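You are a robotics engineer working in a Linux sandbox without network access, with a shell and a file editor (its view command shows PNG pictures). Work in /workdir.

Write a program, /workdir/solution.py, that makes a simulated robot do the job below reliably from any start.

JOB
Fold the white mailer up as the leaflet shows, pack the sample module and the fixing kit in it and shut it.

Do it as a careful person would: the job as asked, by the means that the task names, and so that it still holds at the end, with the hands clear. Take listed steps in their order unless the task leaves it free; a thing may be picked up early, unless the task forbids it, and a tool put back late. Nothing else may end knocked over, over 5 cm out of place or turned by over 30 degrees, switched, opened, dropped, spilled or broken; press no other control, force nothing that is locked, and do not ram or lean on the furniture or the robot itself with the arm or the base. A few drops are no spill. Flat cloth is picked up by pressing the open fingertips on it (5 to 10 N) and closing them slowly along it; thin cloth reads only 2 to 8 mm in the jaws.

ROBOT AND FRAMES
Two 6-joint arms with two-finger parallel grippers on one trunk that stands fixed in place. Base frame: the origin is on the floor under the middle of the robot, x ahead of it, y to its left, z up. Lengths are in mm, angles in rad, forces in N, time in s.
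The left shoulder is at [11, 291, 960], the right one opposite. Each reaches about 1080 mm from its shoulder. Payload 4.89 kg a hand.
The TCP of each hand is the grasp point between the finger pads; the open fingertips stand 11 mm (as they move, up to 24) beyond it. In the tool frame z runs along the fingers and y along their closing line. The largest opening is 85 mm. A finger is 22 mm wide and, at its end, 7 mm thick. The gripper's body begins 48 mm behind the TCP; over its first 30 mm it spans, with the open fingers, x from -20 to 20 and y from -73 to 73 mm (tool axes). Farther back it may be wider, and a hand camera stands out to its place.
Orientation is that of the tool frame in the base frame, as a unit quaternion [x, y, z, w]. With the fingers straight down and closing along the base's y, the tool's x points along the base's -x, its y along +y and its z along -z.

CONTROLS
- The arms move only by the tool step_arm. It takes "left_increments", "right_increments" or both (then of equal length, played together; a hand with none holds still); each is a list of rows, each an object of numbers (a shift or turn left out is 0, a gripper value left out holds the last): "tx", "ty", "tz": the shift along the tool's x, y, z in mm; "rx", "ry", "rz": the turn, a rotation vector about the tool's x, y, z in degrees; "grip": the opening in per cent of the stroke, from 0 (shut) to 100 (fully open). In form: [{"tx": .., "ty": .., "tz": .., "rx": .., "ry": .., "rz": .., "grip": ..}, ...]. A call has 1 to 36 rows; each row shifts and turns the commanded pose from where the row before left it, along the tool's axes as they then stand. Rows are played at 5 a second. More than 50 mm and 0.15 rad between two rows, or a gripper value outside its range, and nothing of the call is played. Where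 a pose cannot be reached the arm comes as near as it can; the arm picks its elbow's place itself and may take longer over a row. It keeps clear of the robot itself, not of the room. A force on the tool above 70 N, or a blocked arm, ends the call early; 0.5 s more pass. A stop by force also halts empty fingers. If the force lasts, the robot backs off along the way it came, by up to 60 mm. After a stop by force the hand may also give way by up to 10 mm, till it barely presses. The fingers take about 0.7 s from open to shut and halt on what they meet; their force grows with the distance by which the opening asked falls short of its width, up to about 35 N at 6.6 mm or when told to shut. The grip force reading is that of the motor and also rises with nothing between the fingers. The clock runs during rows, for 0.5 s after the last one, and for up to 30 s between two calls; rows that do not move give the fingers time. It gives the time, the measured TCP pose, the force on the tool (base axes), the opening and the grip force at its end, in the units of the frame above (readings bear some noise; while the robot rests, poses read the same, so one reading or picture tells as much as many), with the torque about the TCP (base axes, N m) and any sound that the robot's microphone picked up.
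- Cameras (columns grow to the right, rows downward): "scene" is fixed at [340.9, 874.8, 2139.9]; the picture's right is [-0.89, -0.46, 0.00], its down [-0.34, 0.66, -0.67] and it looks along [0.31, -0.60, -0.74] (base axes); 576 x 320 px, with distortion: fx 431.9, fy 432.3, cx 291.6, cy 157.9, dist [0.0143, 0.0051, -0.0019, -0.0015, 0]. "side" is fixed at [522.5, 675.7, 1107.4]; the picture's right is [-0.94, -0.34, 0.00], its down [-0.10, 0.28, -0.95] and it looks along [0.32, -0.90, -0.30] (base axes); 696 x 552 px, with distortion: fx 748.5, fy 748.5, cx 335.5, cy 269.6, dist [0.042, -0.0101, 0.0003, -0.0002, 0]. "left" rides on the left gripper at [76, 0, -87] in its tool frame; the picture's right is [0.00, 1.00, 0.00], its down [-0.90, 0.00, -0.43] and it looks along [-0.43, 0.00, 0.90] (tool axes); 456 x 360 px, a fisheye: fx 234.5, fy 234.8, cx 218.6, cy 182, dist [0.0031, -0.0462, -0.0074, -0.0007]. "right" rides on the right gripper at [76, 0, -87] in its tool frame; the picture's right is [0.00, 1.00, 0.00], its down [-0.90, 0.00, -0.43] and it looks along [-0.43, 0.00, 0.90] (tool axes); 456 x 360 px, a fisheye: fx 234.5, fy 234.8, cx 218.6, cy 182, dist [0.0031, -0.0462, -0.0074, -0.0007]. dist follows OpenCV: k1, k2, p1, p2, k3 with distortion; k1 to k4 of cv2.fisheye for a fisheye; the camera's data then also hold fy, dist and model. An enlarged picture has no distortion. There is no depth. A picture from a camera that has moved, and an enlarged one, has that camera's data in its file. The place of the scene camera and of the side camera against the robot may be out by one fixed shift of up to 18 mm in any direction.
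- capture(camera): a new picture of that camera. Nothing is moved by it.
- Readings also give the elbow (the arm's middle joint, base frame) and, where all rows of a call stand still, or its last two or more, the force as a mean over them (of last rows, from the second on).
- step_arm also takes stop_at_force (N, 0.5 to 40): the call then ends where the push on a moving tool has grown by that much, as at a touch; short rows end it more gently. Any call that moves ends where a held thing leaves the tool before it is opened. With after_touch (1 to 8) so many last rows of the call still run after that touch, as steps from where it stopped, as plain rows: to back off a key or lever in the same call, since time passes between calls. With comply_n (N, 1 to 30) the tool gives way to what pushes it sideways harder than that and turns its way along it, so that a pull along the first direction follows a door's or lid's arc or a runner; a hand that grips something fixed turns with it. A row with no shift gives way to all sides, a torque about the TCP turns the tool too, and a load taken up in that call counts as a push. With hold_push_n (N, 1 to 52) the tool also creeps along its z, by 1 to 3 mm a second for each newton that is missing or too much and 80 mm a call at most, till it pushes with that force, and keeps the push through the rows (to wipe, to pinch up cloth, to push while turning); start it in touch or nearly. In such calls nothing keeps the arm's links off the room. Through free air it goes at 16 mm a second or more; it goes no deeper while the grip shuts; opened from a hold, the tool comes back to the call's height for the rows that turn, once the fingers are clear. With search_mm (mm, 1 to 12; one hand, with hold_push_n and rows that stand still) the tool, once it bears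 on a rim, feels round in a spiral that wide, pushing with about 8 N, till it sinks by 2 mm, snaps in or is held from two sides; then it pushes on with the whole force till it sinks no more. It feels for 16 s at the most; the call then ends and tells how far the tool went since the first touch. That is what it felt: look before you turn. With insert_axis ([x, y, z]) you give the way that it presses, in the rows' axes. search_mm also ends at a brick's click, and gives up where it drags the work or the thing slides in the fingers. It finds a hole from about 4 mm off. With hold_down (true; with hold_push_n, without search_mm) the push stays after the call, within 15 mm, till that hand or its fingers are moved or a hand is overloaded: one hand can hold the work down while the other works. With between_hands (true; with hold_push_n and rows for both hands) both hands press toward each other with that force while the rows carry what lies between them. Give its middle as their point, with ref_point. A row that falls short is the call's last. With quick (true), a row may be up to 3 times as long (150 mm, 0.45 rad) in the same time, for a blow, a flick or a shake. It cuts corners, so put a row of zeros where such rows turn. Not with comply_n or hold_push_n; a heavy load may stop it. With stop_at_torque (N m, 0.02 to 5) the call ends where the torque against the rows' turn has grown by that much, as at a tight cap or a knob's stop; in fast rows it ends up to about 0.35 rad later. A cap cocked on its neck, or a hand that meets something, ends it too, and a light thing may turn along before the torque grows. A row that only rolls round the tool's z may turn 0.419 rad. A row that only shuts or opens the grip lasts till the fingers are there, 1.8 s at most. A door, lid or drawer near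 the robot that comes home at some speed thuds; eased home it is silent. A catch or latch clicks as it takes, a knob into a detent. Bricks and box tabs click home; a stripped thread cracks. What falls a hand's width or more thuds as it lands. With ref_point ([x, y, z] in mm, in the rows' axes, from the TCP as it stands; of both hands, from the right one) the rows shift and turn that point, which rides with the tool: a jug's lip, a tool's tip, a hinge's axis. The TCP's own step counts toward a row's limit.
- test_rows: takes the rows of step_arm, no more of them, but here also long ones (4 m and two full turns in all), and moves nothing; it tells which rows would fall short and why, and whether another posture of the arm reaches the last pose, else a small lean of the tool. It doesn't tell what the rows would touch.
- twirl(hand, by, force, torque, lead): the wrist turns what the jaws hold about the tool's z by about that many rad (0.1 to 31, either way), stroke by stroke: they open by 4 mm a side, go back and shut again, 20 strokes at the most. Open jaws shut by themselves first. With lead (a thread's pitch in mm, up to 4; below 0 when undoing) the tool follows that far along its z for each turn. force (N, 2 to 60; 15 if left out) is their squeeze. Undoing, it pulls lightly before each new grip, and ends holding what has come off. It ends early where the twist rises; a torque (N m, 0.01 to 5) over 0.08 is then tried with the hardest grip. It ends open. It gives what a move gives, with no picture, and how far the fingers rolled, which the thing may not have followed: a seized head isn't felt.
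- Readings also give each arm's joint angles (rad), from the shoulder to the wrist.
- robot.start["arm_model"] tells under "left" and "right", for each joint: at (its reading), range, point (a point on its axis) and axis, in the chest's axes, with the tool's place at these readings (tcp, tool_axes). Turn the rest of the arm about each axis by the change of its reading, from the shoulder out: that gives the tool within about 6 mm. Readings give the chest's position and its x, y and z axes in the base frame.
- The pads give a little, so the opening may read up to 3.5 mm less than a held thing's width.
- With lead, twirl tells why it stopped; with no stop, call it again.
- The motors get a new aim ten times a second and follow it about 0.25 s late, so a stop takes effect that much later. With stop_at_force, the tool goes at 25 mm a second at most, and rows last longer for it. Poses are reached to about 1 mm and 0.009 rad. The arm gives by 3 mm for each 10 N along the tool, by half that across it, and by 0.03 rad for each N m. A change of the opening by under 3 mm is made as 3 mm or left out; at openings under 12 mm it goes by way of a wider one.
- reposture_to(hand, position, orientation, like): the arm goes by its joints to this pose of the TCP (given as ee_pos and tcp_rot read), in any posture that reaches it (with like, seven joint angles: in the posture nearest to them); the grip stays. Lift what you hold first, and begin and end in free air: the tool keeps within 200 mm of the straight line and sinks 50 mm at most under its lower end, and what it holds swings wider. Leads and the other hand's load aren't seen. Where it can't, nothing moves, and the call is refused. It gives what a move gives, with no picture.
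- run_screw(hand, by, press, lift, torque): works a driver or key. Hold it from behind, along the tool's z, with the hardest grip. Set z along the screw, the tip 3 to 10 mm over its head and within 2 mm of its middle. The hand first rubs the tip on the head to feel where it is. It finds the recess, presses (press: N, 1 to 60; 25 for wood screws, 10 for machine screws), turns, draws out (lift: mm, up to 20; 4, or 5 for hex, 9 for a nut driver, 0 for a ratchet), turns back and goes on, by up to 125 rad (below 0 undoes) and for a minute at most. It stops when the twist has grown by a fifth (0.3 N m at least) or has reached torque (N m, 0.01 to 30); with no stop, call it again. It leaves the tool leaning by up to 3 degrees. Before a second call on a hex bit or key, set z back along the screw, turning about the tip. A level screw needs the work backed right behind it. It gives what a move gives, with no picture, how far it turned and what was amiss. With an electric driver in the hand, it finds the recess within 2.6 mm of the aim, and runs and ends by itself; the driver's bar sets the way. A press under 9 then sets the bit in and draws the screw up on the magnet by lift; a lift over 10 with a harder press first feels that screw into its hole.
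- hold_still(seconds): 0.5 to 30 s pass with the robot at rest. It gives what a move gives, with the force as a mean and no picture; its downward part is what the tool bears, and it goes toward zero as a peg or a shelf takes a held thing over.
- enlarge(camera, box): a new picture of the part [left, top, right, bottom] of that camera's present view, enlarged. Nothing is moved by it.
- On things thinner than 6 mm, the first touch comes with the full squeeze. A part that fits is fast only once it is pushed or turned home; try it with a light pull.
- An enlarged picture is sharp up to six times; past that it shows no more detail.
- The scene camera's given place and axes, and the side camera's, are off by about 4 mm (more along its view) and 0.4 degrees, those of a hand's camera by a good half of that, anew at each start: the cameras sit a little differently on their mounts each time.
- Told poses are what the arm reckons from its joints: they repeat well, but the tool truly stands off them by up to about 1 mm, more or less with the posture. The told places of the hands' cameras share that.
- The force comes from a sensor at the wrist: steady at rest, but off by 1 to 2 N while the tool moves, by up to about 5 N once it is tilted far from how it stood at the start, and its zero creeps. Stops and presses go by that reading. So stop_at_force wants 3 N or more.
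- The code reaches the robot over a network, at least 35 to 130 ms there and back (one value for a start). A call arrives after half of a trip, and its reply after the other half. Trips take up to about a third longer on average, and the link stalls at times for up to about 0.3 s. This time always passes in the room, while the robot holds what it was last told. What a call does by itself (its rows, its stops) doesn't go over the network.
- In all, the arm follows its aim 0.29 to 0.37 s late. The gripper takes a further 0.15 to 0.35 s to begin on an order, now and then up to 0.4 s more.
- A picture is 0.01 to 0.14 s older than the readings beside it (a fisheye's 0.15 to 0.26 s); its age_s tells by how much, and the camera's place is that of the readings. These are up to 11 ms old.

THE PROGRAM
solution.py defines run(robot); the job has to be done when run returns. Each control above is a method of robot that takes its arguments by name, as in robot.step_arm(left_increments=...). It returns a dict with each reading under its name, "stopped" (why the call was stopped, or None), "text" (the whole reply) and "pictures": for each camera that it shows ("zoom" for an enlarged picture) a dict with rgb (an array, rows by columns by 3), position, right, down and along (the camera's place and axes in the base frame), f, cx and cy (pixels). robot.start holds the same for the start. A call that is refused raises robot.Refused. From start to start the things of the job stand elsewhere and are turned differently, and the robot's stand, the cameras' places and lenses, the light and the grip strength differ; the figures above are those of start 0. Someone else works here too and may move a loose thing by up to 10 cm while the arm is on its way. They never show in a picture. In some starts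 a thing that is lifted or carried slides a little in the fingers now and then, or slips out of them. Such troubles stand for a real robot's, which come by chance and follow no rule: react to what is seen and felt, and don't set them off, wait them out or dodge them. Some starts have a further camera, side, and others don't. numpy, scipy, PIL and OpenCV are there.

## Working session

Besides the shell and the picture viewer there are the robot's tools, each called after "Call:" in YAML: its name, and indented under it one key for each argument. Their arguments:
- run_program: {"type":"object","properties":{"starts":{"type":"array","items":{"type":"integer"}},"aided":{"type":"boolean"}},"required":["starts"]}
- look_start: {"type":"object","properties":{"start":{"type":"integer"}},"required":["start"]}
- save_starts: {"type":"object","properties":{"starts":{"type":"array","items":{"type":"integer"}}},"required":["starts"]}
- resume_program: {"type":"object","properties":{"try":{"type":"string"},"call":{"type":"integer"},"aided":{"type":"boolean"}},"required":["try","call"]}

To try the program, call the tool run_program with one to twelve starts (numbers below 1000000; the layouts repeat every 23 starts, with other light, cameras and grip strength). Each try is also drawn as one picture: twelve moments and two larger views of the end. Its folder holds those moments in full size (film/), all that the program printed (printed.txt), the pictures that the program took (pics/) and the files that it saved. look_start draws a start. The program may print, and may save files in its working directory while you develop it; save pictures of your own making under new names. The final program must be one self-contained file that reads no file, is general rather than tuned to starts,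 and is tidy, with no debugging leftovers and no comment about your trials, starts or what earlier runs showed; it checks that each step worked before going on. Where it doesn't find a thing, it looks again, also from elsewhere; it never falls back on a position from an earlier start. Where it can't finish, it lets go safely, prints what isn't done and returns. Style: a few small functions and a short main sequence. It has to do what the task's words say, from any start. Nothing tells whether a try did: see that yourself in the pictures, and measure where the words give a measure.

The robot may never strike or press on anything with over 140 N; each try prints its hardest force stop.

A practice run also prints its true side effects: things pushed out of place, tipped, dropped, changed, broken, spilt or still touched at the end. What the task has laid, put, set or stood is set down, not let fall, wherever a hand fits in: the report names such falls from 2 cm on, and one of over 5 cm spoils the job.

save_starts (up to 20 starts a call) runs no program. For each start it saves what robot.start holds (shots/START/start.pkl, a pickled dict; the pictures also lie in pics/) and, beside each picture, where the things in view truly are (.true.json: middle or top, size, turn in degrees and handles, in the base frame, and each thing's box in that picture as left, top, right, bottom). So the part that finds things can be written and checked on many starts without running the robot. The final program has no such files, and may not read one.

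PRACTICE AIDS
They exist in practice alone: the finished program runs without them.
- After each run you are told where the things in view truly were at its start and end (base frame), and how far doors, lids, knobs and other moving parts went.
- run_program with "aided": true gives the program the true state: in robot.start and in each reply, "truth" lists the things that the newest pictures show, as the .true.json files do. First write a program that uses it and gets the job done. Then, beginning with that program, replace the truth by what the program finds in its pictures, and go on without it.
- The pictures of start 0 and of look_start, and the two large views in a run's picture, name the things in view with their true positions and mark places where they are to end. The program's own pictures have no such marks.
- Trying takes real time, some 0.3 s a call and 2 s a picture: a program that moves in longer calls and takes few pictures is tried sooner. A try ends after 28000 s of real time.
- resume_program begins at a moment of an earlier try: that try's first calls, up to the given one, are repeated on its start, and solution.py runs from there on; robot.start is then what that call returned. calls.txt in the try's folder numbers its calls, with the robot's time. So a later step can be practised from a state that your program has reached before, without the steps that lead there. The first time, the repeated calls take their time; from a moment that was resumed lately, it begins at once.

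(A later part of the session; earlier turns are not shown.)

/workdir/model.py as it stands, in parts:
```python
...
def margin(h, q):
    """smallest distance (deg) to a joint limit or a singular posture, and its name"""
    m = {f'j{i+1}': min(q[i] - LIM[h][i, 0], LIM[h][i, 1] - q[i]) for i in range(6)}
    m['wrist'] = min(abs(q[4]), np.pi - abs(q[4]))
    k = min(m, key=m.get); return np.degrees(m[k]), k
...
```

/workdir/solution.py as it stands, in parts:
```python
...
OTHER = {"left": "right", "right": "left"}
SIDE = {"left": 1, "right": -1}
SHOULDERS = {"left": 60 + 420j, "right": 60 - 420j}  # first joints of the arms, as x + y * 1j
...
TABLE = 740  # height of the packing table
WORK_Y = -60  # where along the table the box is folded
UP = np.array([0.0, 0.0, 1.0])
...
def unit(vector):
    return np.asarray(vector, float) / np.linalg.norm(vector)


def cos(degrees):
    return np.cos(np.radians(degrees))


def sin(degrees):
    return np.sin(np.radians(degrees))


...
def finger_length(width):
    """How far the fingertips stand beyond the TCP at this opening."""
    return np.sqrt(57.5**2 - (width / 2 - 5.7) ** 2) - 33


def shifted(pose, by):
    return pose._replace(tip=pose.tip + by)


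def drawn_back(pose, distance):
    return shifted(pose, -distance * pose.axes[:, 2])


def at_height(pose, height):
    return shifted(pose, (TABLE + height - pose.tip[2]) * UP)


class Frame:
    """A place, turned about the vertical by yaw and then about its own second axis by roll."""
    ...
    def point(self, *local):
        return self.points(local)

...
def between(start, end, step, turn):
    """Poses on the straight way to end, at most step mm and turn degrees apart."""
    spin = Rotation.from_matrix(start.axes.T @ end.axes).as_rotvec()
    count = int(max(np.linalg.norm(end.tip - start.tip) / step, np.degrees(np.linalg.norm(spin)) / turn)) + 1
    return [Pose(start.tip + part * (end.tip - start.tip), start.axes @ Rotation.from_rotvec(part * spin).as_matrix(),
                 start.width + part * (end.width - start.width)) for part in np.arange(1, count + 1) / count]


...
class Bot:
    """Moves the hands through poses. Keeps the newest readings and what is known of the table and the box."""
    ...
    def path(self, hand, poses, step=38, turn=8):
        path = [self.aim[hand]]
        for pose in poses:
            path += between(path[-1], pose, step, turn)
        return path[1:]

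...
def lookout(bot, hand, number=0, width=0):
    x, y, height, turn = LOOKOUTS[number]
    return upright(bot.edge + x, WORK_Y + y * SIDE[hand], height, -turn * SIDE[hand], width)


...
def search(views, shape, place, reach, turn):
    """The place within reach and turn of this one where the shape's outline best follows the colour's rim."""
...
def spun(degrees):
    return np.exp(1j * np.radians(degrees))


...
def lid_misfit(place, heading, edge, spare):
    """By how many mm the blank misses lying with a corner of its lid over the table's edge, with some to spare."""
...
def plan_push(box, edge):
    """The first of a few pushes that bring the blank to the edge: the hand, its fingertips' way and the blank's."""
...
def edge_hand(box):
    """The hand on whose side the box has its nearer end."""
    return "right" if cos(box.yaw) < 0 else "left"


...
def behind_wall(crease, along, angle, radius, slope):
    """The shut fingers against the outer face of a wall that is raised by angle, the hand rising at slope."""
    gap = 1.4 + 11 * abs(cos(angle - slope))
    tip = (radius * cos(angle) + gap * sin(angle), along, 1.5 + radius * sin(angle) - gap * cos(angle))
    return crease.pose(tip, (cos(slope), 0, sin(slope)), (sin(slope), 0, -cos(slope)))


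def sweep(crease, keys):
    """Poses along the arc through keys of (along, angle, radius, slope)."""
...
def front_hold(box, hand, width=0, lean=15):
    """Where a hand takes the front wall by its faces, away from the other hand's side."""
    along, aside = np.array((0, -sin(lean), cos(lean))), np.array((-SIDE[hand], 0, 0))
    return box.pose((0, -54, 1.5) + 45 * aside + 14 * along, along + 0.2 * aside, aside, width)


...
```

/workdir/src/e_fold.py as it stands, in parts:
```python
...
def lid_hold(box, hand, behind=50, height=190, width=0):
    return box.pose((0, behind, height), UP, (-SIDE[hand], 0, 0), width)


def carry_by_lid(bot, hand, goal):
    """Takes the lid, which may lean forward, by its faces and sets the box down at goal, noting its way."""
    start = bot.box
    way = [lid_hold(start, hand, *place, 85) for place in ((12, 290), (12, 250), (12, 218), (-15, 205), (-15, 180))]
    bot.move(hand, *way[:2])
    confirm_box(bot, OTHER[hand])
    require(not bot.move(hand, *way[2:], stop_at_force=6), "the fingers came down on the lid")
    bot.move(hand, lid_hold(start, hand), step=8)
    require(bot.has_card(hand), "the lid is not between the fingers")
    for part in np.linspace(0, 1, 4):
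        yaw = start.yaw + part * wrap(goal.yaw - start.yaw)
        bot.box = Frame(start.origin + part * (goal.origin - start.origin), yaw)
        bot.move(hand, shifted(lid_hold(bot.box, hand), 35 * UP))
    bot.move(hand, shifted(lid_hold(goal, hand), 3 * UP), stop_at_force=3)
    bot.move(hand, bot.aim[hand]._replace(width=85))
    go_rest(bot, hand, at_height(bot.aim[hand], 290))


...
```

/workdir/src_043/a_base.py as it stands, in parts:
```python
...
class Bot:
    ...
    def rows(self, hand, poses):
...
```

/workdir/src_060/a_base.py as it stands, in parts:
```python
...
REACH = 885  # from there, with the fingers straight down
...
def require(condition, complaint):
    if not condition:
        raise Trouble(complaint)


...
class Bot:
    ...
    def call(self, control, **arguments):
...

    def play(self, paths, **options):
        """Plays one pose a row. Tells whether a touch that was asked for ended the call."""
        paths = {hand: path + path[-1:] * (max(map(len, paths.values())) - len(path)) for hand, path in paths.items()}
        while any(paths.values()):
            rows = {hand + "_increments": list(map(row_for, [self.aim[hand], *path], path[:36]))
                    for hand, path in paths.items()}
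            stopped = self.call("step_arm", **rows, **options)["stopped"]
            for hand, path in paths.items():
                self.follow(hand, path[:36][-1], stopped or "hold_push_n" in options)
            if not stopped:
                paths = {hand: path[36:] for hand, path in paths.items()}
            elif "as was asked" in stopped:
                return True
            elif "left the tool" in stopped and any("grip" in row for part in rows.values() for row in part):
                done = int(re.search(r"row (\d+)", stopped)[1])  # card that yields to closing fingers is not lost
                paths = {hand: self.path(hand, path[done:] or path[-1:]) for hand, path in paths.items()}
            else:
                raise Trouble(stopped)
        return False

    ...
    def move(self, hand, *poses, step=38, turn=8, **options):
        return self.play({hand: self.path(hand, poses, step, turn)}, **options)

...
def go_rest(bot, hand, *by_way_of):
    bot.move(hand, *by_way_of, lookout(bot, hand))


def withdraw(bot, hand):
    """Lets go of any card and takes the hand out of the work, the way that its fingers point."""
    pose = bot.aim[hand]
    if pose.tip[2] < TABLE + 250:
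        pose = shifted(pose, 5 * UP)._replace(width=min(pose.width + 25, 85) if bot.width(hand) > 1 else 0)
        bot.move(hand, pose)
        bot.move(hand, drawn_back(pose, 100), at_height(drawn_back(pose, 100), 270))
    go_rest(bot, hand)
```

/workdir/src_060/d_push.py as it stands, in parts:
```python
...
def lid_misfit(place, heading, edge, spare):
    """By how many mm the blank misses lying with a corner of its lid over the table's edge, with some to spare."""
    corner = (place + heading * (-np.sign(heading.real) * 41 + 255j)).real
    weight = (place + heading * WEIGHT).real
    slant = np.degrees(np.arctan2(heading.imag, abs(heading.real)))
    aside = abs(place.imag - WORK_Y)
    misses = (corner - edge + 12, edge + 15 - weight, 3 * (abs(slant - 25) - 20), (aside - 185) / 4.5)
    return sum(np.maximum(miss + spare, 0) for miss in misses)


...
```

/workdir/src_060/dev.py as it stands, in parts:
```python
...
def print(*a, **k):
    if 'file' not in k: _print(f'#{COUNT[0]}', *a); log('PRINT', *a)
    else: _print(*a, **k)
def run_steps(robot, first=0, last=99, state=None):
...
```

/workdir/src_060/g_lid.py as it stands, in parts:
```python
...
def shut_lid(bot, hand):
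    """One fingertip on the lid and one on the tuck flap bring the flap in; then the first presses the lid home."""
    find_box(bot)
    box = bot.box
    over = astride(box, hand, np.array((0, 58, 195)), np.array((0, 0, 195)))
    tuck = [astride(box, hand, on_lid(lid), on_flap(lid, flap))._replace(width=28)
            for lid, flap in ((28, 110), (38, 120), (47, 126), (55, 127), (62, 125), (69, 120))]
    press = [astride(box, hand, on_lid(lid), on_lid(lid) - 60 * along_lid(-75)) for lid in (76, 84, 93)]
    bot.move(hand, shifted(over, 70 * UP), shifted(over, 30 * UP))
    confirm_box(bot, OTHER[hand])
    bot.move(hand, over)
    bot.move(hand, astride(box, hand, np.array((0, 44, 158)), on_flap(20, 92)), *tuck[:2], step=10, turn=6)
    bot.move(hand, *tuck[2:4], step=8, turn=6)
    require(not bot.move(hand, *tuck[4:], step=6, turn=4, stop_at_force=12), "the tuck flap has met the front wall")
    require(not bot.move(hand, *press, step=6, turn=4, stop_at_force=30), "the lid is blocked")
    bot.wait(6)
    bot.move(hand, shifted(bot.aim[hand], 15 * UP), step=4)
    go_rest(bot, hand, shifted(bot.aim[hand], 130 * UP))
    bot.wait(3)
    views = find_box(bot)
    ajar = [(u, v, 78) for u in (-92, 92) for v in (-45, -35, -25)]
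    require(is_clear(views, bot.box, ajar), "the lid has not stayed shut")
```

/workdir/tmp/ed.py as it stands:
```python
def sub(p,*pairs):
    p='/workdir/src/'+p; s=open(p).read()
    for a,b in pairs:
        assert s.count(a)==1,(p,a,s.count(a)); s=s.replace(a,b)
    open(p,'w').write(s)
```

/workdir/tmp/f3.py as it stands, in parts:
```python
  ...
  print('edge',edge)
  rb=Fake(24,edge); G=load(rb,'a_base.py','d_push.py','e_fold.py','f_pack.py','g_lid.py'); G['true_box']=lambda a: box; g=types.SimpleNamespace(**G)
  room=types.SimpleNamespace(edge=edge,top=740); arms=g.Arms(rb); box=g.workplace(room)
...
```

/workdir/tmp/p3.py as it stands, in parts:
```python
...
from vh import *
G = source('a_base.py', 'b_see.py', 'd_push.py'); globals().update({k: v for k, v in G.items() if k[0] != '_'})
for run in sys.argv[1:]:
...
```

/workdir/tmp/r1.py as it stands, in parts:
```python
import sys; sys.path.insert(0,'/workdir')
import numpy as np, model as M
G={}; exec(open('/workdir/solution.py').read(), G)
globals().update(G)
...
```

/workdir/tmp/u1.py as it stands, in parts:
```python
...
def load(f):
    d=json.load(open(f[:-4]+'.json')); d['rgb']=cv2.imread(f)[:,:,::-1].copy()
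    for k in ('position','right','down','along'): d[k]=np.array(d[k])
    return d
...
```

```bash
cd /workdir && cat > tmp/r2.py <<'E'
import sys; sys.path.insert(0,'/workdir')
import numpy as np, model as M
from multiprocessing import Pool
G={}; exec(open('/workdir/solution.py').read(), G)
globals().update(G)
def chain(hand, poses, edge):
    class B: pass
    B.edge=edge
    q=None; worst=0; last=lookout(B,hand); jm=99
    for pose in poses:
        for p in between(last,pose,60,15):
            t = drawn_back(p, finger_length(p.width)).tip
            q,e = M.ik(hand, t, p.axes, q, it=40)
            if e>3: return 99,0
            jm=min(jm,M.margin(hand,q)[0])
        last=pose
    return 0,jm
def job(a):
    edge,x,y,yaw=a
    box=Frame((x,y,740),yaw); hand=edge_hand(box); side=SIDE[hand]; out={}
    for lean in (0,0.3,0.45,0.6):
        lh=lambda b,behind=50,height=190,width=0: b.pose((0,behind,height),(-side*lean,0,1),(-side,0,0),width)
        goal = Frame((edge + 70, WORK_Y, TABLE), -90 + 25 * side)
        way=[lh(box,*pl,85) for pl in ((12, 290), (12, 250), (12, 218), (-15, 205), (-15, 180))]+[lh(box),shifted(lh(box),35*UP),shifted(lh(goal),35*UP),lh(goal),at_height(lh(goal,width=85),290)]
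        out[f'carry{lean}']=chain(hand,way,edge)
    p=box.pose((0, -30, 9.6), (0, -sin(38), cos(38)), (0, -1, 0))
    out['hold']=chain(OTHER[hand],[drawn_back(p,110),p,drawn_back(p,130)],edge)
    crease = Frame(box.point(0, 54, 0), box.yaw + 90)
    keys = [(55 * side, -3, 205, 26), (55 * side, 45, 205, 26), (35 * side, 75, 100, 40), (10 * side, 126, 100, 88),
            (10 * side, 132, 52, 88), (10 * side, 155, 52, 88), (10 * side, 169, 52, 88),
            (10 * side, 120, 52, 82), (10 * side, 70, 52, 35)]
    under=behind_wall(crease,*keys[0]); outside = shifted(under, crease.axes[:, 0] * (229 + 25 - (under.tip - crease.origin) @ crease.axes[:, 0]))
    sw=sweep(crease,keys)
    out['sweep']=chain(hand,[shifted(outside,130*UP),outside,under,*sw[::2],drawn_back(sw[-1],120)],edge)
    return a,out
rng=np.random.default_rng(0); S=[]
while len(S)<240:
    edge=rng.choice([594,642]); x=rng.uniform(560,900); y=rng.uniform(-300,200); yaw=rng.uniform(-180,180)
    if lid_misfit(complex(x,y),spun(yaw),edge,0)==0: S.append((edge,x,y,yaw))
with Pool(8) as P: R=P.map(job,S)
for k in R[0][1]:
    bad=[(a,o[k]) for a,o in R if o[k][0]>0]
    print(k,len(bad),'minjoint',round(min(o[k][1] for a,o in R if o[k][0]==0)), [tuple(int(v) for v in a) for a,_ in bad[:14]])
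A=np.array(S); print(A.min(0),A.max(0))
E
nproc; time OMP_NUM_THREADS=1 python3 tmp/r2.py
```

```text
2
carry0 31 minjoint 5 [(594, 761, -196, 39), (642, 719, -160, 41), (642, 805, 35, 146), (594, 728, -234, 25), (594, 760, -144, 37), (642, 744, -122, 39), (642, 757, -152, 30), (642, 811, 92, 135), (594, 689, -234, 20), (642, 802, -190, 43), (642, 820, -147, 44), (642, 797, 98, 139), (594, 730, -244, 42), (642, 705, -202, 17)]
carry0.3 20 minjoint 5 [(594, 761, -196, 39), (594, 728, -234, 25), (594, 760, -144, 37), (642, 811, 92, 135), (594, 689, -234, 20), (642, 802, -190, 43), (642, 820, -147, 44), (642, 797, 98, 139), (594, 730, -244, 42), (642, 816, -95, 38), (594, 768, -222, 38), (594, 767, -210, 39), (642, 725, -239, 16), (642, 718, -230, 25)]
carry0.45 15 minjoint 9 [(594, 761, -196, 39), (594, 728, -234, 25), (642, 811, 92, 135), (642, 802, -190, 43), (642, 820, -147, 44), (594, 730, -244, 42), (642, 816, -95, 38), (594, 768, -222, 38), (594, 767, -210, 39), (642, 725, -239, 16), (642, 718, -230, 25), (594, 734, -176, 37), (642, 746, -210, 40), (642, 786, -160, 43)]
carry0.6 11 minjoint 1 [(594, 761, -196, 39), (594, 728, -234, 25), (642, 811, 92, 135), (642, 802, -190, 43), (642, 820, -147, 44), (594, 730, -244, 42), (594, 768, -222, 38), (594, 767, -210, 39), (642, 746, -210, 40), (642, 786, -160, 43), (642, 751, -165, 39)]
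hold 38 minjoint 1 [(642, 776, 94, 38), (642, 800, -141, 140), (594, 728, -206, 139), (642, 788, -139, 149), (642, 805, 35, 146), (642, 783, -189, 146), (594, 779, -197, 137), (642, 782, -113, 140), (642, 815, -50, 142), (642, 811, 92, 135), (642, 802, -190, 43), (642, 820, -147, 44), (594, 759, -164, 136), (594, 749, -190, 139)]
sweep 22 minjoint 0 [(594, 663, -27, 40), (594, 761, -196, 39), (594, 683, 93, 40), (594, 662, 14, 138), (594, 728, -234, 25), (594, 661, -84, 41), (642, 802, -190, 43), (642, 820, -147, 44), (594, 672, 38, 138), (594, 730, -244, 42), (594, 768, -222, 38), (594, 683, -17, 42), (594, 675, -41, 143), (642, 704, 32, 135)]
[ 594.          617.55584547 -244.54981759    6.26533475] [642.         832.40593224 122.69515461 173.68743347]
real	0m15.785s
user	0m30.591s
sys	0m0.132s
```

```bash
cd /workdir && ls shots | tr '\n' ' '; ls shots/0 shots/0/pics; python3 - <<'E'
import json,glob
for s in range(23):
    f=glob.glob(f'/workdir/shots/{s}/pics/*scene*.true.json')
    d=json.load(open(f[0]))
    L=d if isinstance(d,list) else d.get('things',d)
    for t in L:
        if t['name']=='white mailer': print(s,t['centre'],t['yaw'])
E
```

```text
0 1 10 11 116 12 13 139 14 15 16 17 18 19 2 20 21 22 23 24 25 26 27 28 29 3 30 31 32 33 34 35 36 37 38 39 4 47 5 6 7 70 8 9 93 shots/0:
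pics
start.pkl

shots/0/pics:
000_left.json
000_left.png
000_left.true.json
000_right.json
000_right.png
000_right.true.json
000_scene.json
000_scene.png
000_scene.true.json
000_side.json
000_side.png
000_side.true.json
0 [773.0, -132.0, 741.0] -105.0
1 [764.0, -138.0, 741.0] -90.0
2 [756.0, -184.0, 741.0] -145.0
3 [811.0, -299.0, 741.0] -44.0
4 [751.0, -179.0, 741.0] -104.0
5 [748.0, -117.0, 741.0] -119.0
6 [805.0, -339.0, 741.0] 144.0
7 [782.0, -325.0, 741.0] -90.0
8 [734.0, -214.0, 741.0] -124.0
9 [734.0, -257.0, 741.0] -104.0
10 [789.0, -267.0, 741.0] -159.0
11 [763.0, -333.0, 741.0] -98.0
12 [757.0, -203.0, 741.0] -129.0
13 [779.0, -307.0, 741.0] -9.0
14 [703.0, -163.0, 741.0] -90.0
15 [694.0, -191.0, 741.0] -94.0
16 [786.0, -188.0, 741.0] -141.0
17 [769.0, -137.0, 741.0] -152.0
18 [761.0, -199.0, 741.0] -79.0
19 [795.0, -124.0, 741.0] -105.0
20 [760.0, -234.0, 741.0] -111.0
21 [786.0, -284.0, 741.0] -101.0
22 [852.0, -341.0, 741.0] 39.0
```

```bash
cd /workdir && cat > tmp/r3.py <<'E'
import sys; sys.path.insert(0,'/workdir')
import numpy as np, model as M, json, glob, pickle
from multiprocessing import Pool
G={}; exec(open('/workdir/solution.py').read(), G)
globals().update(G)
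starts=[]
for s in range(23):
    d=json.load(open(glob.glob(f'/workdir/shots/{s}/pics/*scene*.true.json')[0]))
    L=d if isinstance(d,list) else d.get('things',d)
    t=[t for t in L if t['name']=='white mailer'][0]
    starts.append((642 if s in (3,6,19) else 594,*t['centre'][:2],t['yaw']))
def job(i):
    rng=np.random.default_rng(i); edge,x,y,yaw=starts[i%23]
    box=Frame((x,y,740),yaw); n=0
    if i>=46:
        d=rng.uniform(0,100)*np.exp(2j*np.pi*rng.random()); box=Frame((x+d.real,y+d.imag,740),yaw)
    while lid_misfit(complex(*box.origin[:2]), spun(box.yaw), edge, 0) > 0 and n<10:
        try: _,tr,places=plan_push(box,edge)
        except Trouble: return i,None,n
        L=len(places); p=places[-1]; k=0.3+L/15
        box=Frame(p.origin+(*rng.normal(0,10*k,2),0),p.yaw+rng.normal(0,7*k)); n+=1
    return i,(edge,*box.origin[:2],box.yaw),n
with Pool(2) as P: R=P.map(job,range(138))
pickle.dump(R,open('tmp/r3.pkl','wb'))
for r in R: print(r[0]%23, r[1] and [int(v) for v in r[1]], r[2], end=' | ')
E
time OMP_NUM_THREADS=1 python3 tmp/r3.py
```

```text
0 [594, 716, 29, 148] 2 | 1 None 3 | 2 [594, 666, -157, 154] 1 | 3 None 2 | 4 None 3 | 5 None 3 | 6 None 2 | 7 [594, 641, -60, 144] 2 | 8 None 2 | 9 None 8 | 10 None 2 | 11 None 4 | 12 None 8 | 13 [594, 726, 112, 33] 2 | 14 None 4 | 15 None 3 | 16 None 4 | 17 [594, 665, -26, 152] 1 | 18 None 5 | 19 None 4 | 20 [594, 661, -34, 158] 2 | 21 None 3 | 22 None 7 | 0 None 6 | 1 [594, 673, -168, 15] 2 | 2 [594, 669, -147, 153] 1 | 3 None 2 | 4 None 3 | 5 None 3 | 6 None 2 | 7 [594, 673, 17, 166] 5 | 8 None 2 | 9 [594, 650, 75, 164] 3 | 10 None 2 | 11 None 4 | 12 None 3 | 13 [594, 656, -146, 33] 1 | 14 [594, 689, -80, 151] 2 | 15 [594, 660, -107, 149] 5 | 16 [594, 646, -103, 172] 1 | 17 [594, 653, -10, 144] 9 | 18 None 6 |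 19 [642, 679, -237, 169] 2 | 20 None 9 | 21 [594, 697, 37, 162] 2 | 22 [594, 637, -172, 167] 7 | 0 [594, 528, -128, -171] 10 | 1 None 9 | 2 [594, 659, -181, 159] 1 | 3 [642, 706, -243, 16] 1 | 4 None 3 | 5 None 3 | 6 None 2 | 7 [594, 662, 24, 168] 2 | 8 None 5 | 9 None 4 | 10 None 0 | 11 None 3 | 12 None 4 | 13 None 2 | 14 None 5 | 15 [594, 660, -145, 135] 3 | 16 None 4 | 17 None 4 | 18 None 5 | 19 None 4 | 20 None 3 | 21 None 2 | 22 [594, 633, -62, 24] 2 | 0 None 7 | 1 None 5 | 2 [594, 661, -190, 163] 1 | 3 None 6 | 4 None 3 | 5 [594, 677, -44, 142] 2 | 6 [642, 672, -35, 169] 1 | 7 None 6 | 8 None 6 | 9 None 3 | 10 None 0 | 11 [594, 697, 50, 159] 2 | 12 None 5 | 13 None 5 | 14 None 6 | 15 None 9 | 16 [594, 670, -173, 162] 1 | 17 [594, 655, -113, 145] 1 | 18 None 5 | 19 None 4 | 20 None 5 | 21 [594, 652, -39, 168] 2 | 22 [594, 697, -60, 34] 2 | 0 None 6 | 1 None 4 | 2 [594, 657, -167, 162] 1 | 3 None 1 | 4 None 4 | 5 None 4 | 6 [642, 718, -124, 168] 1 | 7 [594, 729, -66, 33] 4 | 8 [594, 684, 29, 136] 2 | 9 [594, 641, 53, 162] 2 | 10 None 3 | 11 None 5 | 12 None 4 | 13 None 2 | 14 None 5 | 15 None 5 | 16 None 5 | 17 None 2 | 18 None 3 | 19 [642, 695, -4, 146] 2 | 20 [594, 658, -34, 138] 2 | 21 None 3 | 22 None 3 | 0 None 8 | 1 [594, 639, -238, 17] 2 | 2 None 5 | 3 None 7 | 4 None 2 | 5 None 3 | 6 None 2 | 7 [594, 651, -99, 151] 2 | 8 None 8 | 9 None 8 | 10 None 1 | 11 [594, 630, -90, 168] 2 | 12 None 2 | 13 None 3 | 14 [594, 666, -103, 167] 2 | 15 [594, 671, -44, 152] 2 | 16 [594, 643, 1, 154] 2 | 17 [594, 656, -106, 166] 1 | 18 None 3 | 19 None 3 | 20 None 3 | 21 [594, 643, 28, 158] 4 | 22 None 2 | 
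real	0m10.134s
user	0m16.002s
sys	0m3.114s
```

```bash
cd /workdir && sed -i 's/L=len(places); p=places\[-1\]/L=len(tr)-1; p=places[L-1]/' tmp/r3.py && sed -i 's/range(138)/range(276)/' tmp/r3.py && time OMP_NUM_THREADS=1 python3 tmp/r3.py | tr '|' '\n' | awk '/None/{n++; print} END{print n, NR}' | tr '\n' ';'
```

```text
 10 None 0 ; 4 None 3 ; 10 None 0 ; 7 None 9 ; 10 None 2 ; 15 None 7 ; 15 None 1 ; 10 None 0 ;8 277;
real	0m19.205s
user	0m29.728s
sys	0m6.069s
```

```bash
cd /workdir && cat > tmp/r4.py <<'E'
import sys; sys.path.insert(0,'/workdir')
import numpy as np, model as M, pickle
from multiprocessing import Pool
G={}; exec(open('/workdir/solution.py').read(), G)
globals().update(G)
def chain(hand, poses, edge):
    class B: pass
    B.edge=edge
    q=None; worst=(0,0); last=lookout(B,hand); jm=(99,'')
    for k,pose in enumerate(poses):
        for p in between(last,pose,60,15):
            t = drawn_back(p, finger_length(p.width)).tip
            q1,e = M.ik(hand, t, p.axes, q, it=40)
            if e>3:
                # distance by which the wrist is too far
                for back in range(0,120,5):
                    d=np.array([SHOULDERS[hand].real,SHOULDERS[hand].imag,t[2]])-t
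                    q2,e2=M.ik(hand,t+unit(d)*back,p.axes,q,it=40)
                    if e2<3: break
                worst=max(worst,(back,k)); q1=q2 if e2<3 else q
            q=q1
            jm=min(jm,M.margin(hand,q))
        last=pose
    return worst,(round(jm[0]),jm[1])
def job(a):
    edge,x,y,yaw=a
    box=Frame((x,y,740),yaw); hand=edge_hand(box); side=SIDE[hand]; out={}
    for lean in (0,0.3,0.45):
        lh=lambda b,behind=50,height=190,width=0: b.pose((0,behind,height),(-side*lean,0,1),(-side,0,0),width)
        goal = Frame((edge + 70, WORK_Y, TABLE), -90 + 25 * side)
        way=[lh(box,*pl,85) for pl in ((12, 290), (12, 250), (12, 218), (-15, 205), (-15, 180))]+[lh(box),shifted(lh(box),35*UP),shifted(lh(goal),35*UP),lh(goal),at_height(lh(goal,width=85),290)]
        out[f'carry{lean}']=chain(hand,way,edge)
    p=box.pose((0, -30, 9.6), (0, -sin(38), cos(38)), (0, -1, 0))
    out['hold']=chain(OTHER[hand],[drawn_back(p,110),p,drawn_back(p,130)],edge)
    crease = Frame(box.point(0, 54, 0), box.yaw + 90)
    keys = [(55 * side, -3, 205, 26), (55 * side, 45, 205, 26), (35 * side, 75, 100, 40), (10 * side, 126, 100, 88),
            (10 * side, 132, 52, 88), (10 * side, 155, 52, 88), (10 * side, 169, 52, 88),
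            (10 * side, 120, 52, 82), (10 * side, 70, 52, 35)]
    under=behind_wall(crease,*keys[0]); outside = shifted(under, crease.axes[:, 0] * (229 + 25 - (under.tip - crease.origin) @ crease.axes[:, 0]))
    sw=sweep(crease,keys)
    out['sweep']=chain(hand,[shifted(outside,130*UP),outside,under,*sw[::2],drawn_back(sw[-1],120)],edge)
    return a,out
S=[r[1] for r in pickle.load(open('tmp/r3.pkl','rb')) if r[1] and r[2]<10]
with Pool(2) as P: R=P.map(job,S)
print(len(R))
for k in R[0][1]:
    bad=[(a,o[k]) for a,o in R if o[k][0][0]>0 or o[k][1][0]<4]
    print(k,len(bad))
    for a,o in bad: print('    ',tuple(int(v) for v in a),o)
E
time OMP_NUM_THREADS=1 python3 tmp/r4.py
```

```text
265
carry0 11
     (642, 717, -155, 28) ((5, 0), (8, 'j3'))
     (642, 724, -208, 17) ((45, 0), (0, 'j3'))
     (642, 768, -131, 39) ((30, 0), (3, 'j3'))
     (594, 723, -153, 29) ((10, 0), (1, 'j3'))
     (642, 710, -195, 33) ((25, 0), (4, 'j3'))
     (594, 684, -236, 36) ((35, 0), (2, 'j3'))
     (594, 671, -227, 21) ((20, 0), (4, 'j3'))
     (642, 709, -168, 12) ((10, 0), (7, 'j3'))
     (594, 677, -228, 34) ((25, 0), (5, 'j3'))
     (594, 731, -199, 44) ((45, 0), (3, 'j3'))
     (642, 738, -211, 42) ((55, 0), (1, 'j3'))
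carry0.3 7
     (642, 724, -208, 17) ((5, 0), (7, 'j3'))
     (642, 768, -131, 39) ((5, 3), (4, 'j3'))
     (642, 710, -195, 33) ((0, 0), (0, 'j3'))
     (594, 684, -236, 36) ((25, 0), (5, 'j3'))
     (594, 677, -228, 34) ((10, 3), (4, 'j3'))
     (594, 731, -199, 44) ((35, 3), (2, 'j3'))
     (642, 738, -211, 42) ((50, 0), (1, 'j3'))
carry0.45 4
     (594, 684, -236, 36) ((15, 3), (2, 'j3'))
     (594, 677, -228, 34) ((0, 0), (0, 'j3'))
     (594, 731, -199, 44) ((35, 0), (0, 'j3'))
     (642, 738, -211, 42) ((45, 3), (3, 'j3'))
hold 2
     (642, 734, -172, 142) ((10, 2), (5, 'j3'))
     (642, 763, -199, 145) ((35, 2), (3, 'j3'))
sweep 10
     (594, 655, -52, 147) ((0, 0), (3, 'j3'))
     (594, 672, -79, 144) ((0, 0), (1, 'j3'))
     (594, 676, -118, 136) ((115, 1), (0, 'j3'))
     (594, 705, -23, 143) ((0, 0), (3, 'j3'))
     (594, 659, -99, 144) ((0, 0), (2, 'j3'))
     (594, 638, 0, 149) ((0, 0), (0, 'j3'))
     (594, 670, -133, 142) ((0, 0), (3, 'j3'))
     (594, 671, -105, 139) ((115, 1), (0, 'j3'))
     (594, 672, -59, 143) ((115, 1), (0, 'j3'))
     (594, 680, -77, 143) ((0, 0), (1, 'j3'))
real	0m16.140s
user	0m31.290s
sys	0m0.099s
```

```bash
cd /workdir && cat > tmp/r5.py <<'E'
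import sys; sys.path.insert(0,'/workdir')
import numpy as np, model as M, pickle
G={}; exec(open('/workdir/solution.py').read(), G)
globals().update(G)
print(np.degrees(M.LIM['right']).round())
class B: pass
for edge,x,y,yaw in ((594, 676, -118, 136),(594, 671, -105, 139),(594, 672, -59, 143),(594, 655, -52, 147),(594,660,-90,135),(594,650,-90,140),(594,640,-90,145),(594,660,-90,150)):
    box=Frame((x,y,740),yaw); hand=edge_hand(box); side=SIDE[hand]; B.edge=edge
    crease = Frame(box.point(0, 54, 0), box.yaw + 90)
    under=behind_wall(crease,55*side,-3,205,26); outside = shifted(under, crease.axes[:, 0] * (229 + 25 - (under.tip - crease.origin) @ crease.axes[:, 0]))
    q=None; last=lookout(B,hand); out=[]
    for pose in (shifted(outside,130*UP),outside,under):
        for p in between(last,pose,60,15):
            t = drawn_back(p, finger_length(p.width)).tip
            q,e=M.ik(hand,t,p.axes,q,it=60)
        last=pose; out.append((round(e,1),np.degrees(q).round().astype(int).tolist()))
    print(x,y,yaw,lid_misfit(complex(x,y),spun(yaw),edge,0),out, round(abs(complex(*box.point(-55*side,520,0)[:2])-SHOULDERS[hand])))
E
python3 tmp/r5.py
```

```text
[[-170.  170.]
 [ -95.  112.]
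 [   2.  164.]
 [ -66.  273.]
 [-170.  170.]
 [-175.  175.]]
676 -118 136 0.0 [(np.float64(65.3), [-56, -10, 164, 137, 29, -117]), (np.float64(20.7), [-56, 79, 164, 221, 29, -117]), (np.float64(0.0), [-40, 80, 157, 246, 26, -80])] 218
671 -105 139 0.0 [(np.float64(35.5), [-54, -5, 164, 138, 29, -118]), (np.float64(2.9), [-54, 69, 164, 208, 29, -118]), (np.float64(0.0), [-39, 74, 157, 235, 26, -85])] 232
672 -59 143 0.0 [(np.float64(14.3), [-44, 9, 164, 161, 27, -105]), (np.float64(0.0), [-44, 67, 160, 213, 27, -105]), (np.float64(0.0), [-31, 70, 152, 235, 27, -76])] 256
655 -52 147 0.0 [(np.float64(0.0), [-45, 4, 161, 142, 28, -116]), (np.float64(0.0), [-45, 56, 159, 192, 28, -116]), (np.float64(0.0), [-33, 64, 153, 218, 26, -89])] 268
660 -90 135 2.1316282072803006e-14 [(np.float64(112.6), [-56, -32, 164, 122, 28, -114]), (np.float64(35.5), [-56, 104, 164, 251, 28, -114]), (np.float64(0.0), [-35, 89, 156, 265, 28, -68])] 193
650 -90 140 0.0 [(np.float64(48.7), [-57, -14, 164, 124, 31, -124]), (np.float64(28.4), [-57, 73, 164, 210, 31, -124]), (np.float64(0.0), [-40, 78, 159, 238, 26, -90])] 216
640 -90 145 0.5467039993075105 [(np.float64(0.0), [-56, -6, 162, 120, 33, -131]), (np.float64(0.0), [-56, 53, 162, 179, 33, -131]), (np.float64(0.0), [-42, 62, 159, 207, 27, -106])] 245
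660 -90 150 0.0 [(np.float64(0.0), [-49, 5, 152, 123, 32, -128]), (np.float64(0.0), [-49, 43, 152, 161, 32, -128]), (np.float64(0.0), [-39, 50, 151, 183, 27, -110])] 307
```

```bash
cd /workdir && tail -60 runs/060_start226/calls.txt | awk '{printf "%s %s %s | ", $1,$2,$4} END{print ""}'; ls runs/060_start226/film runs/060_start226/pics | tail -32 | tr '\n' ' '
```

```text
342 594.0 step_arm | 343 594.9 step_arm | 344 597.1 step_arm | 345 598.7 step_arm | 346 603.9 step_arm | 347 606.2 step_arm | 348 607.6 step_arm | 349 608.6 hold_still | 350 608.7 capture | 351 610.9 step_arm | 352 614.8 step_arm | 353 617.3 hold_still | 354 621.1 step_arm | 355 623.7 hold_still | 356 624.7 step_arm | 357 629.8 step_arm | 358 630.9 hold_still | 359 631.0 capture | 360 631.0 capture | 361 634.5 step_arm | 362 635.5 hold_still | 363 635.6 capture | 364 636.4 step_arm | 365 639.5 step_arm | 366 641.0 step_arm | 367 641.8 step_arm | 368 643.2 step_arm | 369 644.8 step_arm | 370 647.9 step_arm | 371 648.9 hold_still | 372 649.0 capture | 373 649.0 capture | 374 652.5 step_arm | 375 653.5 hold_still | 376 653.6 capture | 377 654.4 step_arm | 378 657.0 step_arm | 379 658.7 step_arm | 380 659.5 step_arm | 381 660.9 step_arm | 382 662.5 step_arm | 383 665.6 step_arm | 384 666.6 hold_still | 385 666.6 capture | 386 666.7 capture | 387 670.3 step_arm | 388 671.4 hold_still | 389 671.4 capture | 390 672.2 step_arm | 391 674.9 step_arm | 392 676.4 step_arm | 393 678.0 step_arm | 394 680.8 step_arm | 395 687.3 hold_still | 396 688.7 step_arm | 397 692.6 step_arm | 398 696.1 hold_still | 399 697.1 hold_still | 400 697.2 capture | 401 697.2 capture | 
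375_right.json 375_right.png 381_left.json 381_left.png 382_right.json 382_right.png 385_left.json 385_left.png 396_left.json 396_left.png 405_left.json 405_left.png 406_right.json 406_right.png 409_left.json 409_left.png 419_left.json 419_left.png 420_right.json 420_right.png 423_left.json 423_left.png 432_left.json 432_left.png 433_right.json 433_right.png 437_left.json 437_left.png 448_left.json 448_left.png 449_right.json 449_right.png 
```

View /workdir/runs/060_start226/film.png

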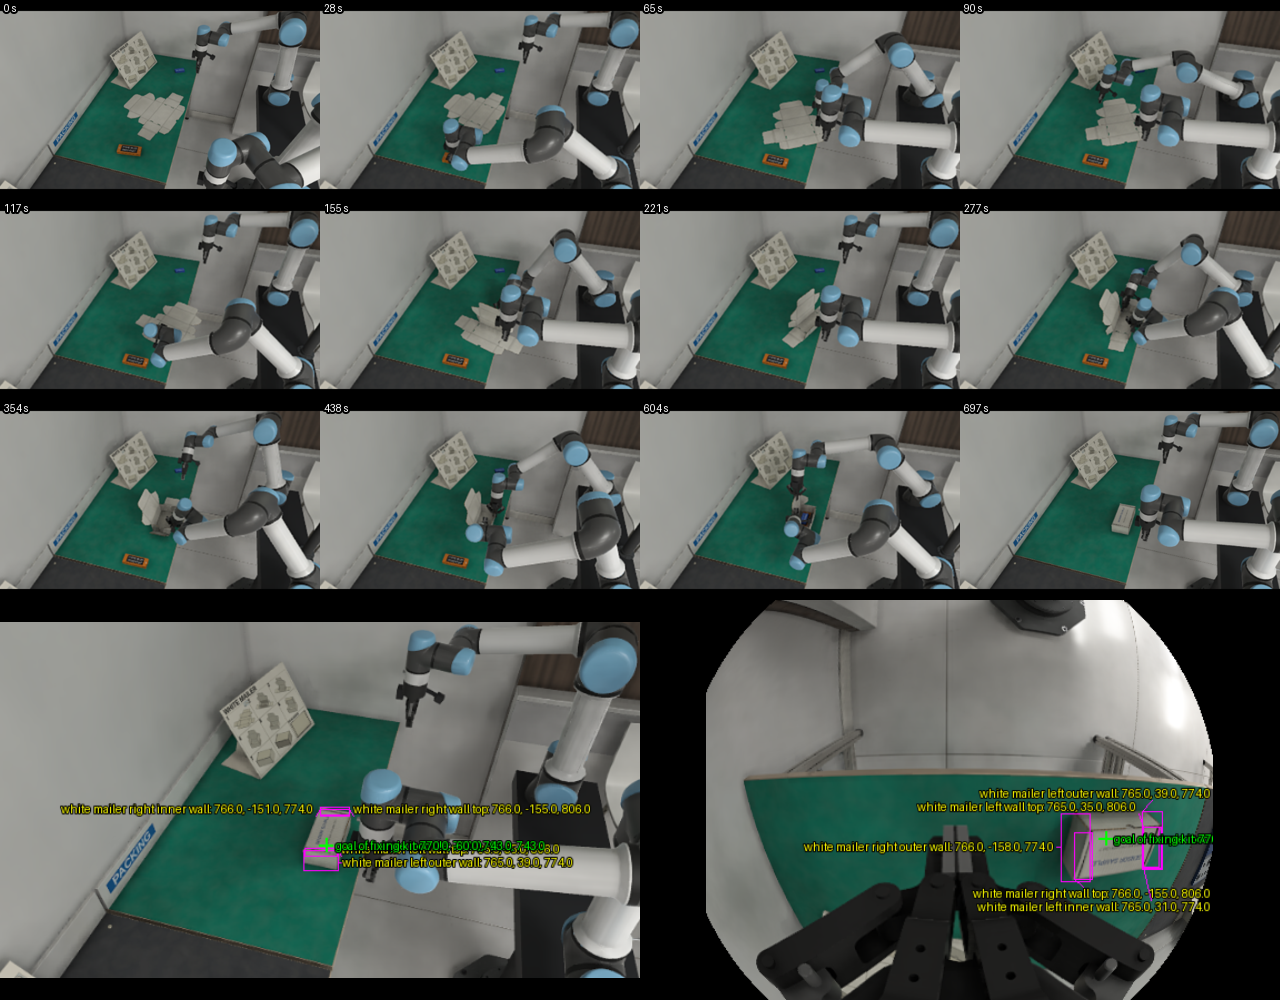

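```bash
cd /workdir && cat tmp/lidtest.sh tmp/ed.py seg.sh
```

```text
#!/bin/bash
cd /workdir; cat src/[a-z]_*.py src/dev.py > solution.py
cat >> solution.py <<Q
FORCED = $1
def run(robot): run_steps(robot, 19, 99, dict(call=342, edge=640, ends=[-830,370], errors=[[-0.05,0.529,0.055,-0.289,0.261,0.103,0.55],[-0.117,-0.74,0.032,0.444,-0.058,-0.089,0.646]], holder=None, outline='tray_shape', box=[763.9,-55.8,740,-90.22]))
Q
def sub(p,*pairs):
    p='/workdir/src/'+p; s=open(p).read()
    for a,b in pairs:
        assert s.count(a)==1,(p,a,s.count(a)); s=s.replace(a,b)
    open(p,'w').write(s)
#!/bin/bash
# seg.sh run 'from' 'to' [n]
awk -v a="STEP $2" -v b="STEP $3" 'index($0,a)==1{p=1} index($0,b)==1{p=0} p' /workdir/runs/$1/log.txt | sed -E 's/ \{.*//; s/ [0-9]+s / /; s/ +/ /g; s/_side_wall//' | grep -v "pic " | head -${4:-60} | cut -c1-170
```

```bash
cd /workdir && python3 - <<'E'
import sys; sys.path.insert(0,'tmp')
from ed import sub
sub('a_base.py',
('''    def play(self, paths, **options):
        """Plays one pose a row. Tells whether a touch that was asked for ended the call."""
''','''    def play(self, paths, loose=False, **options):
        """Plays one pose a row. Tells whether a touch that was asked for ended the call.

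        Card that yields to closing fingers, or is only guided loosely between them, is not taken for lost.
        """
'''),
('''            elif "left the tool" in stopped and any("grip" in row for part in rows.values() for row in part):
                done = int(re.search(r"row (\\d+)", stopped)[1])  # card that yields to closing fingers is not lost
''','''            elif "left the tool" in stopped and (loose or any("grip" in row for row in sum(rows.values(), []))):
                done = int(re.search(r"row (\\d+)", stopped)[1])
'''))
sub('g_lid.py',
('''    bot.move(hand, *tuck[2:4], step=8, turn=6)
    require(not bot.move(hand, *tuck[4:], step=6, turn=4, stop_at_force=12), "the tuck flap has met the front wall")
    require(not bot.move(hand, *press, step=6, turn=4, stop_at_force=30), "the lid is blocked")
''','''    bot.move(hand, *tuck[2:4], step=8, turn=6, loose=True)
    blocked = bot.move(hand, *tuck[4:], step=6, turn=4, loose=True, stop_at_force=12)
    require(not blocked, "the tuck flap has met the front wall")
    require(not bot.move(hand, *press, step=6, turn=4, loose=True, stop_at_force=30), "the lid is blocked")
'''))
sub('e_fold.py',
('''    return box.pose((0, behind, height), UP, (-SIDE[hand], 0, 0), width)
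''','''    aside = np.array((-SIDE[hand], 0, 0))
    return box.pose((0, behind, height), UP + 0.3 * aside, aside, width)
'''),
('((12, 290), (12, 250), (12, 218), (-15, 205), (-15, 180))','((12, 280), (12, 255), (12, 220), (-15, 207), (-15, 184))'),
('go_rest(bot, hand, at_height(bot.aim[hand], 290))','go_rest(bot, hand, at_height(bot.aim[hand], 280))'))
sub('d_push.py',
('''    """By how many mm the blank misses lying with a corner of its lid over the table's edge, with some to spare."""
''','''    """By how many mm the blank misses lying with a corner of its lid over the table's edge, with some to spare.

    Both hands have to reach its floor there, and a wrist needs room between the lid's end and its shoulder.
    """
'''),
('''    misses = (corner - edge + 12, edge + 15 - weight, 3 * (abs(slant - 25) - 20), (aside - 185) / 4.5)
''','''    reach = np.max([abs(place - shoulder) for shoulder in SHOULDERS.values()], 0)
    room = np.min([abs(place + heading * 520j - shoulder) for shoulder in SHOULDERS.values()], 0)
    misses = (corner - edge + 12, edge + 15 - weight, 3 * (abs(slant - 25) - 20), (aside - 185) / 4.5,
              reach - REACH, 275 - room)
'''))
E
./mk.sh final; python3 - <<'E'
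G={}; exec(open('/workdir/solution.py').read(), G)
globals().update(G)
for x,y,yaw in ((676,-118,136),(671,-105,139),(672,-59,143),(655,-52,147),(660,-90,135),(650,-90,140),(640,-90,145),(660,-90,150)):
    p=complex(x,y); print(x,y,yaw,round(abs(p+spun(yaw)*520j-SHOULDERS['right'])))
E
```

```text
676 -118 136 265
671 -105 139 281
672 -59 143 304
655 -52 147 319
660 -90 135 235
650 -90 140 265
640 -90 145 298
660 -90 150 361
```

```bash
cd /workdir && sed -i 's/275 - room/285 - room/' src/d_push.py && ./mk.sh final && cp tmp/r3.pkl tmp/r3_old.pkl && OMP_NUM_THREADS=1 python3 tmp/r3.py > /dev/null; python3 - <<'E'
import pickle, numpy as np
for f in ('tmp/r3_old.pkl','tmp/r3.pkl'):
    R=pickle.load(open(f,'rb')); n=np.array([r[2] for r in R]); print(f, 'none',sum(r[1] is None for r in R), 'mean',n.mean().round(2), np.bincount(n), 'undisturbed', n[:46].tolist())
E
sed -i 's/for lean in (0,0.3,0.45)/for lean in (0.3,)/; s/((12, 290), (12, 250), (12, 218), (-15, 205), (-15, 180))/((12, 280), (12, 255), (12, 220), (-15, 207), (-15, 184))/' tmp/r4.py; OMP_NUM_THREADS=1 python3 tmp/r4.py
```

```text
tmp/r3_old.pkl none 8 mean 2.75 [  3  31 102  89  32   8   2   4   0   2   3] undisturbed [3, 2, 1, 2, 3, 2, 3, 2, 2, 2, 2, 4, 2, 2, 4, 3, 2, 1, 2, 4, 3, 2, 3, 3, 3, 1, 2, 3, 2, 1, 3, 2, 2, 3, 4, 3, 1, 3, 3, 2, 1, 2, 3, 3, 3, 2]
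tmp/r3.pkl none 6 mean 2.8 [  3  25 104  87  36   8   5   5   0   0   3] undisturbed [3, 2, 1, 2, 3, 2, 3, 2, 2, 2, 2, 4, 2, 2, 4, 3, 2, 1, 2, 4, 3, 2, 3, 3, 3, 1, 5, 3, 2, 1, 3, 2, 2, 3, 4, 3, 1, 3, 3, 2, 1, 2, 3, 3, 3, 2]
267
carry0.3 0
hold 0
sweep 12
     (594, 655, -52, 147) ((0, 0), (3, 'j3'))
     (594, 672, -79, 144) ((0, 0), (1, 'j3'))
     (594, 661, -13, 148) ((0, 0), (3, 'j3'))
     (594, 691, -124, 140) ((0, 0), (1, 'j3'))
     (594, 670, -39, 34) ((0, 0), (2, 'j3'))
     (594, 705, -23, 143) ((0, 0), (3, 'j3'))
     (594, 659, -99, 144) ((0, 0), (2, 'j3'))
     (594, 638, 0, 149) ((0, 0), (0, 'j3'))
     (594, 670, -133, 142) ((0, 0), (3, 'j3'))
     (594, 687, -113, 41) ((0, 0), (2, 'j4'))
     (594, 673, -51, 145) ((0, 0), (2, 'j3'))
     (594, 680, -77, 143) ((0, 0), (1, 'j3'))
```

```bash
cd /workdir && python3 - <<'E'
import sys; sys.path.insert(0,'tmp')
from ed import sub
sub('a_base.py',
('''    pose = bot.aim[hand]
    if pose.tip[2] < TABLE + 250:''','''    pose, way = bot.aim[hand], []
    if pose.tip[2] < TABLE + 250:'''),
('''        bot.move(hand, drawn_back(pose, 100), at_height(drawn_back(pose, 100), 270))
    go_rest(bot, hand)
''','''        way = [drawn_back(pose, 100), at_height(drawn_back(pose, 100), 270)]
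    go_rest(bot, hand, *way)
'''))
E
cat > tmp/state.py <<'E'
"""state.py RUN -> survey state recomputed from the pictures of an unaided run"""
import sys, json, glob, numpy as np
from PIL import Image
G={}; exec(''.join(open(f).read() for f in sorted(glob.glob('/workdir/src/[a-z]_*.py'))), G)
def load(f):
    d=json.load(open(f[:-4]+'.json')); d={k:np.array(v) if isinstance(v,list) else v for k,v in d.items()}; d['rgb']=np.array(Image.open(f).convert('RGB')); return d
def survey_state(run):
    fs=[f for f in sorted(glob.glob(f'/workdir/runs/{run}/pics/*.png')) if not f.split('/')[-1].startswith('000')]
    class B:
        camera_errors=np.zeros((2,7)); edge=600
        def move_both(s,p): pass
        def wait(s,t): pass
        def call(s,c,camera):
            f=fs.pop(0); assert camera in f; return {'pictures':{camera:load(f)}}
    b=B(); G['survey'](b)
    return dict(edge=float(b.edge),ends=list(map(float,b.ends)),errors=b.camera_errors.round(3).tolist())
if __name__=='__main__': print(survey_state(sys.argv[1]))
E
python3 tmp/state.py 060_start226; python3 tmp/state.py 060_start228; awk '{d=$2-p; p=$2; if ($1>225 && $1<345) printf "%s:%.1f%s ", $1,d,($4=="step_arm"?"":substr($4,1,1))} END{print ""}' runs/060_start228/calls.txt
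```

```text
{'edge': 642.0, 'ends': [-830.0, 370.0], 'errors': [[-1.654, 2.391, 0.158, -0.495, -0.534, -0.013, 0.796], [2.916, -0.201, -0.109, 0.513, 0.125, -0.142, 1.24]]}
{'edge': 592.0, 'ends': [-870.0, 310.0], 'errors': [[0.027, 1.259, 0.004, -0.741, -0.62, 0.049, 1.125], [0.122, -0.492, 1.417, 0.576, 0.425, 0.264, 0.514]]}
226:4.1 227:2.9 228:1.6 229:1.5 230:4.0 231:1.1 232:1.9 233:1.3 234:2.4 235:1.7 236:5.3 237:2.4 238:3.3 239:1.0h 240:0.1c 241:0.9 242:0.9 243:4.3 244:2.8 245:1.5 246:1.7 247:2.6h 248:2.1 249:4.7 250:1.6 251:0.9 252:1.6 253:2.9 254:2.1 255:2.3 256:2.0 257:1.5 258:2.2 259:2.0 260:1.9 261:1.6 262:1.1 263:1.5 264:1.7 265:4.7 266:1.3 267:3.9 268:2.9 269:1.6 270:1.5 271:3.7 272:1.2 273:1.6 274:2.9 275:2.1 276:2.3 277:1.9 278:1.4 279:1.5 280:1.9 281:2.0 282:1.6 283:1.1 284:1.5 285:1.6 286:4.7 287:1.4 288:0.9 289:1.5 290:2.4 291:0.9 292:1.9 293:1.5 294:3.0 295:2.1 296:2.3 297:1.9 298:1.3 299:2.2 300:1.3 301:1.9 302:1.6 303:1.1 304:1.6 305:1.6 306:4.7 307:1.3 308:1.5 309:3.7 310:2.6 311:1.0h 312:0.0c 313:0.1c 314:1.7 315:1.0h 316:0.0c 317:0.1c 318:2.5 319:1.1h 320:0.0c 321:1.3 322:1.7 323:1.6 324:3.3 325:1.0h 326:0.1c 327:2.7 328:3.7 329:1.6 330:1.5 331:3.9 332:1.6 333:1.0h 334:0.1c 335:0.1c 336:1.6 337:1.0h 338:0.1c 339:0.0c 340:1.7 341:1.0h 342:0.1c 343:0.0c 344:2.6 
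```

```bash
cd /workdir && cat > tmp/resume.sh <<'E'
#!/bin/bash
# resume.sh RUN CALL FIRST LAST "extra dict"
cd /workdir; S=$(python3 tmp/state.py $1); cat src/[a-z]_*.py src/dev.py > solution.py
cat >> solution.py <<Q
def run(robot):
    state = dict($S, call=$2, holder=None, outline='tray_shape'); state['box'] = [state['edge'] + 115, -60, 740, -90]; state.update($5)
    if state['holder']:
        b = Bot(robot); h = state['holder']; f = Frame(state['box'][:3], -90); want = front_hold(f, h, 0, 0); now = b.pose(h, 0)
        state['box'][1] += float(now.tip[1] - want.tip[1]); want = front_hold(Frame(state['box'][:3], -90), h, 0, 0)
        o = b.pose(OTHER[h], 0)
        state['aim'] = {h: (want.tip, want.axes, 0), OTHER[h]: (o.tip, o.axes, 0)}
    run_steps(robot, $3, $4, state)
Q
E
chmod +x tmp/resume.sh; tmp/resume.sh 060_start226 357 19 99 "{}"
```

```text
(no output)
```

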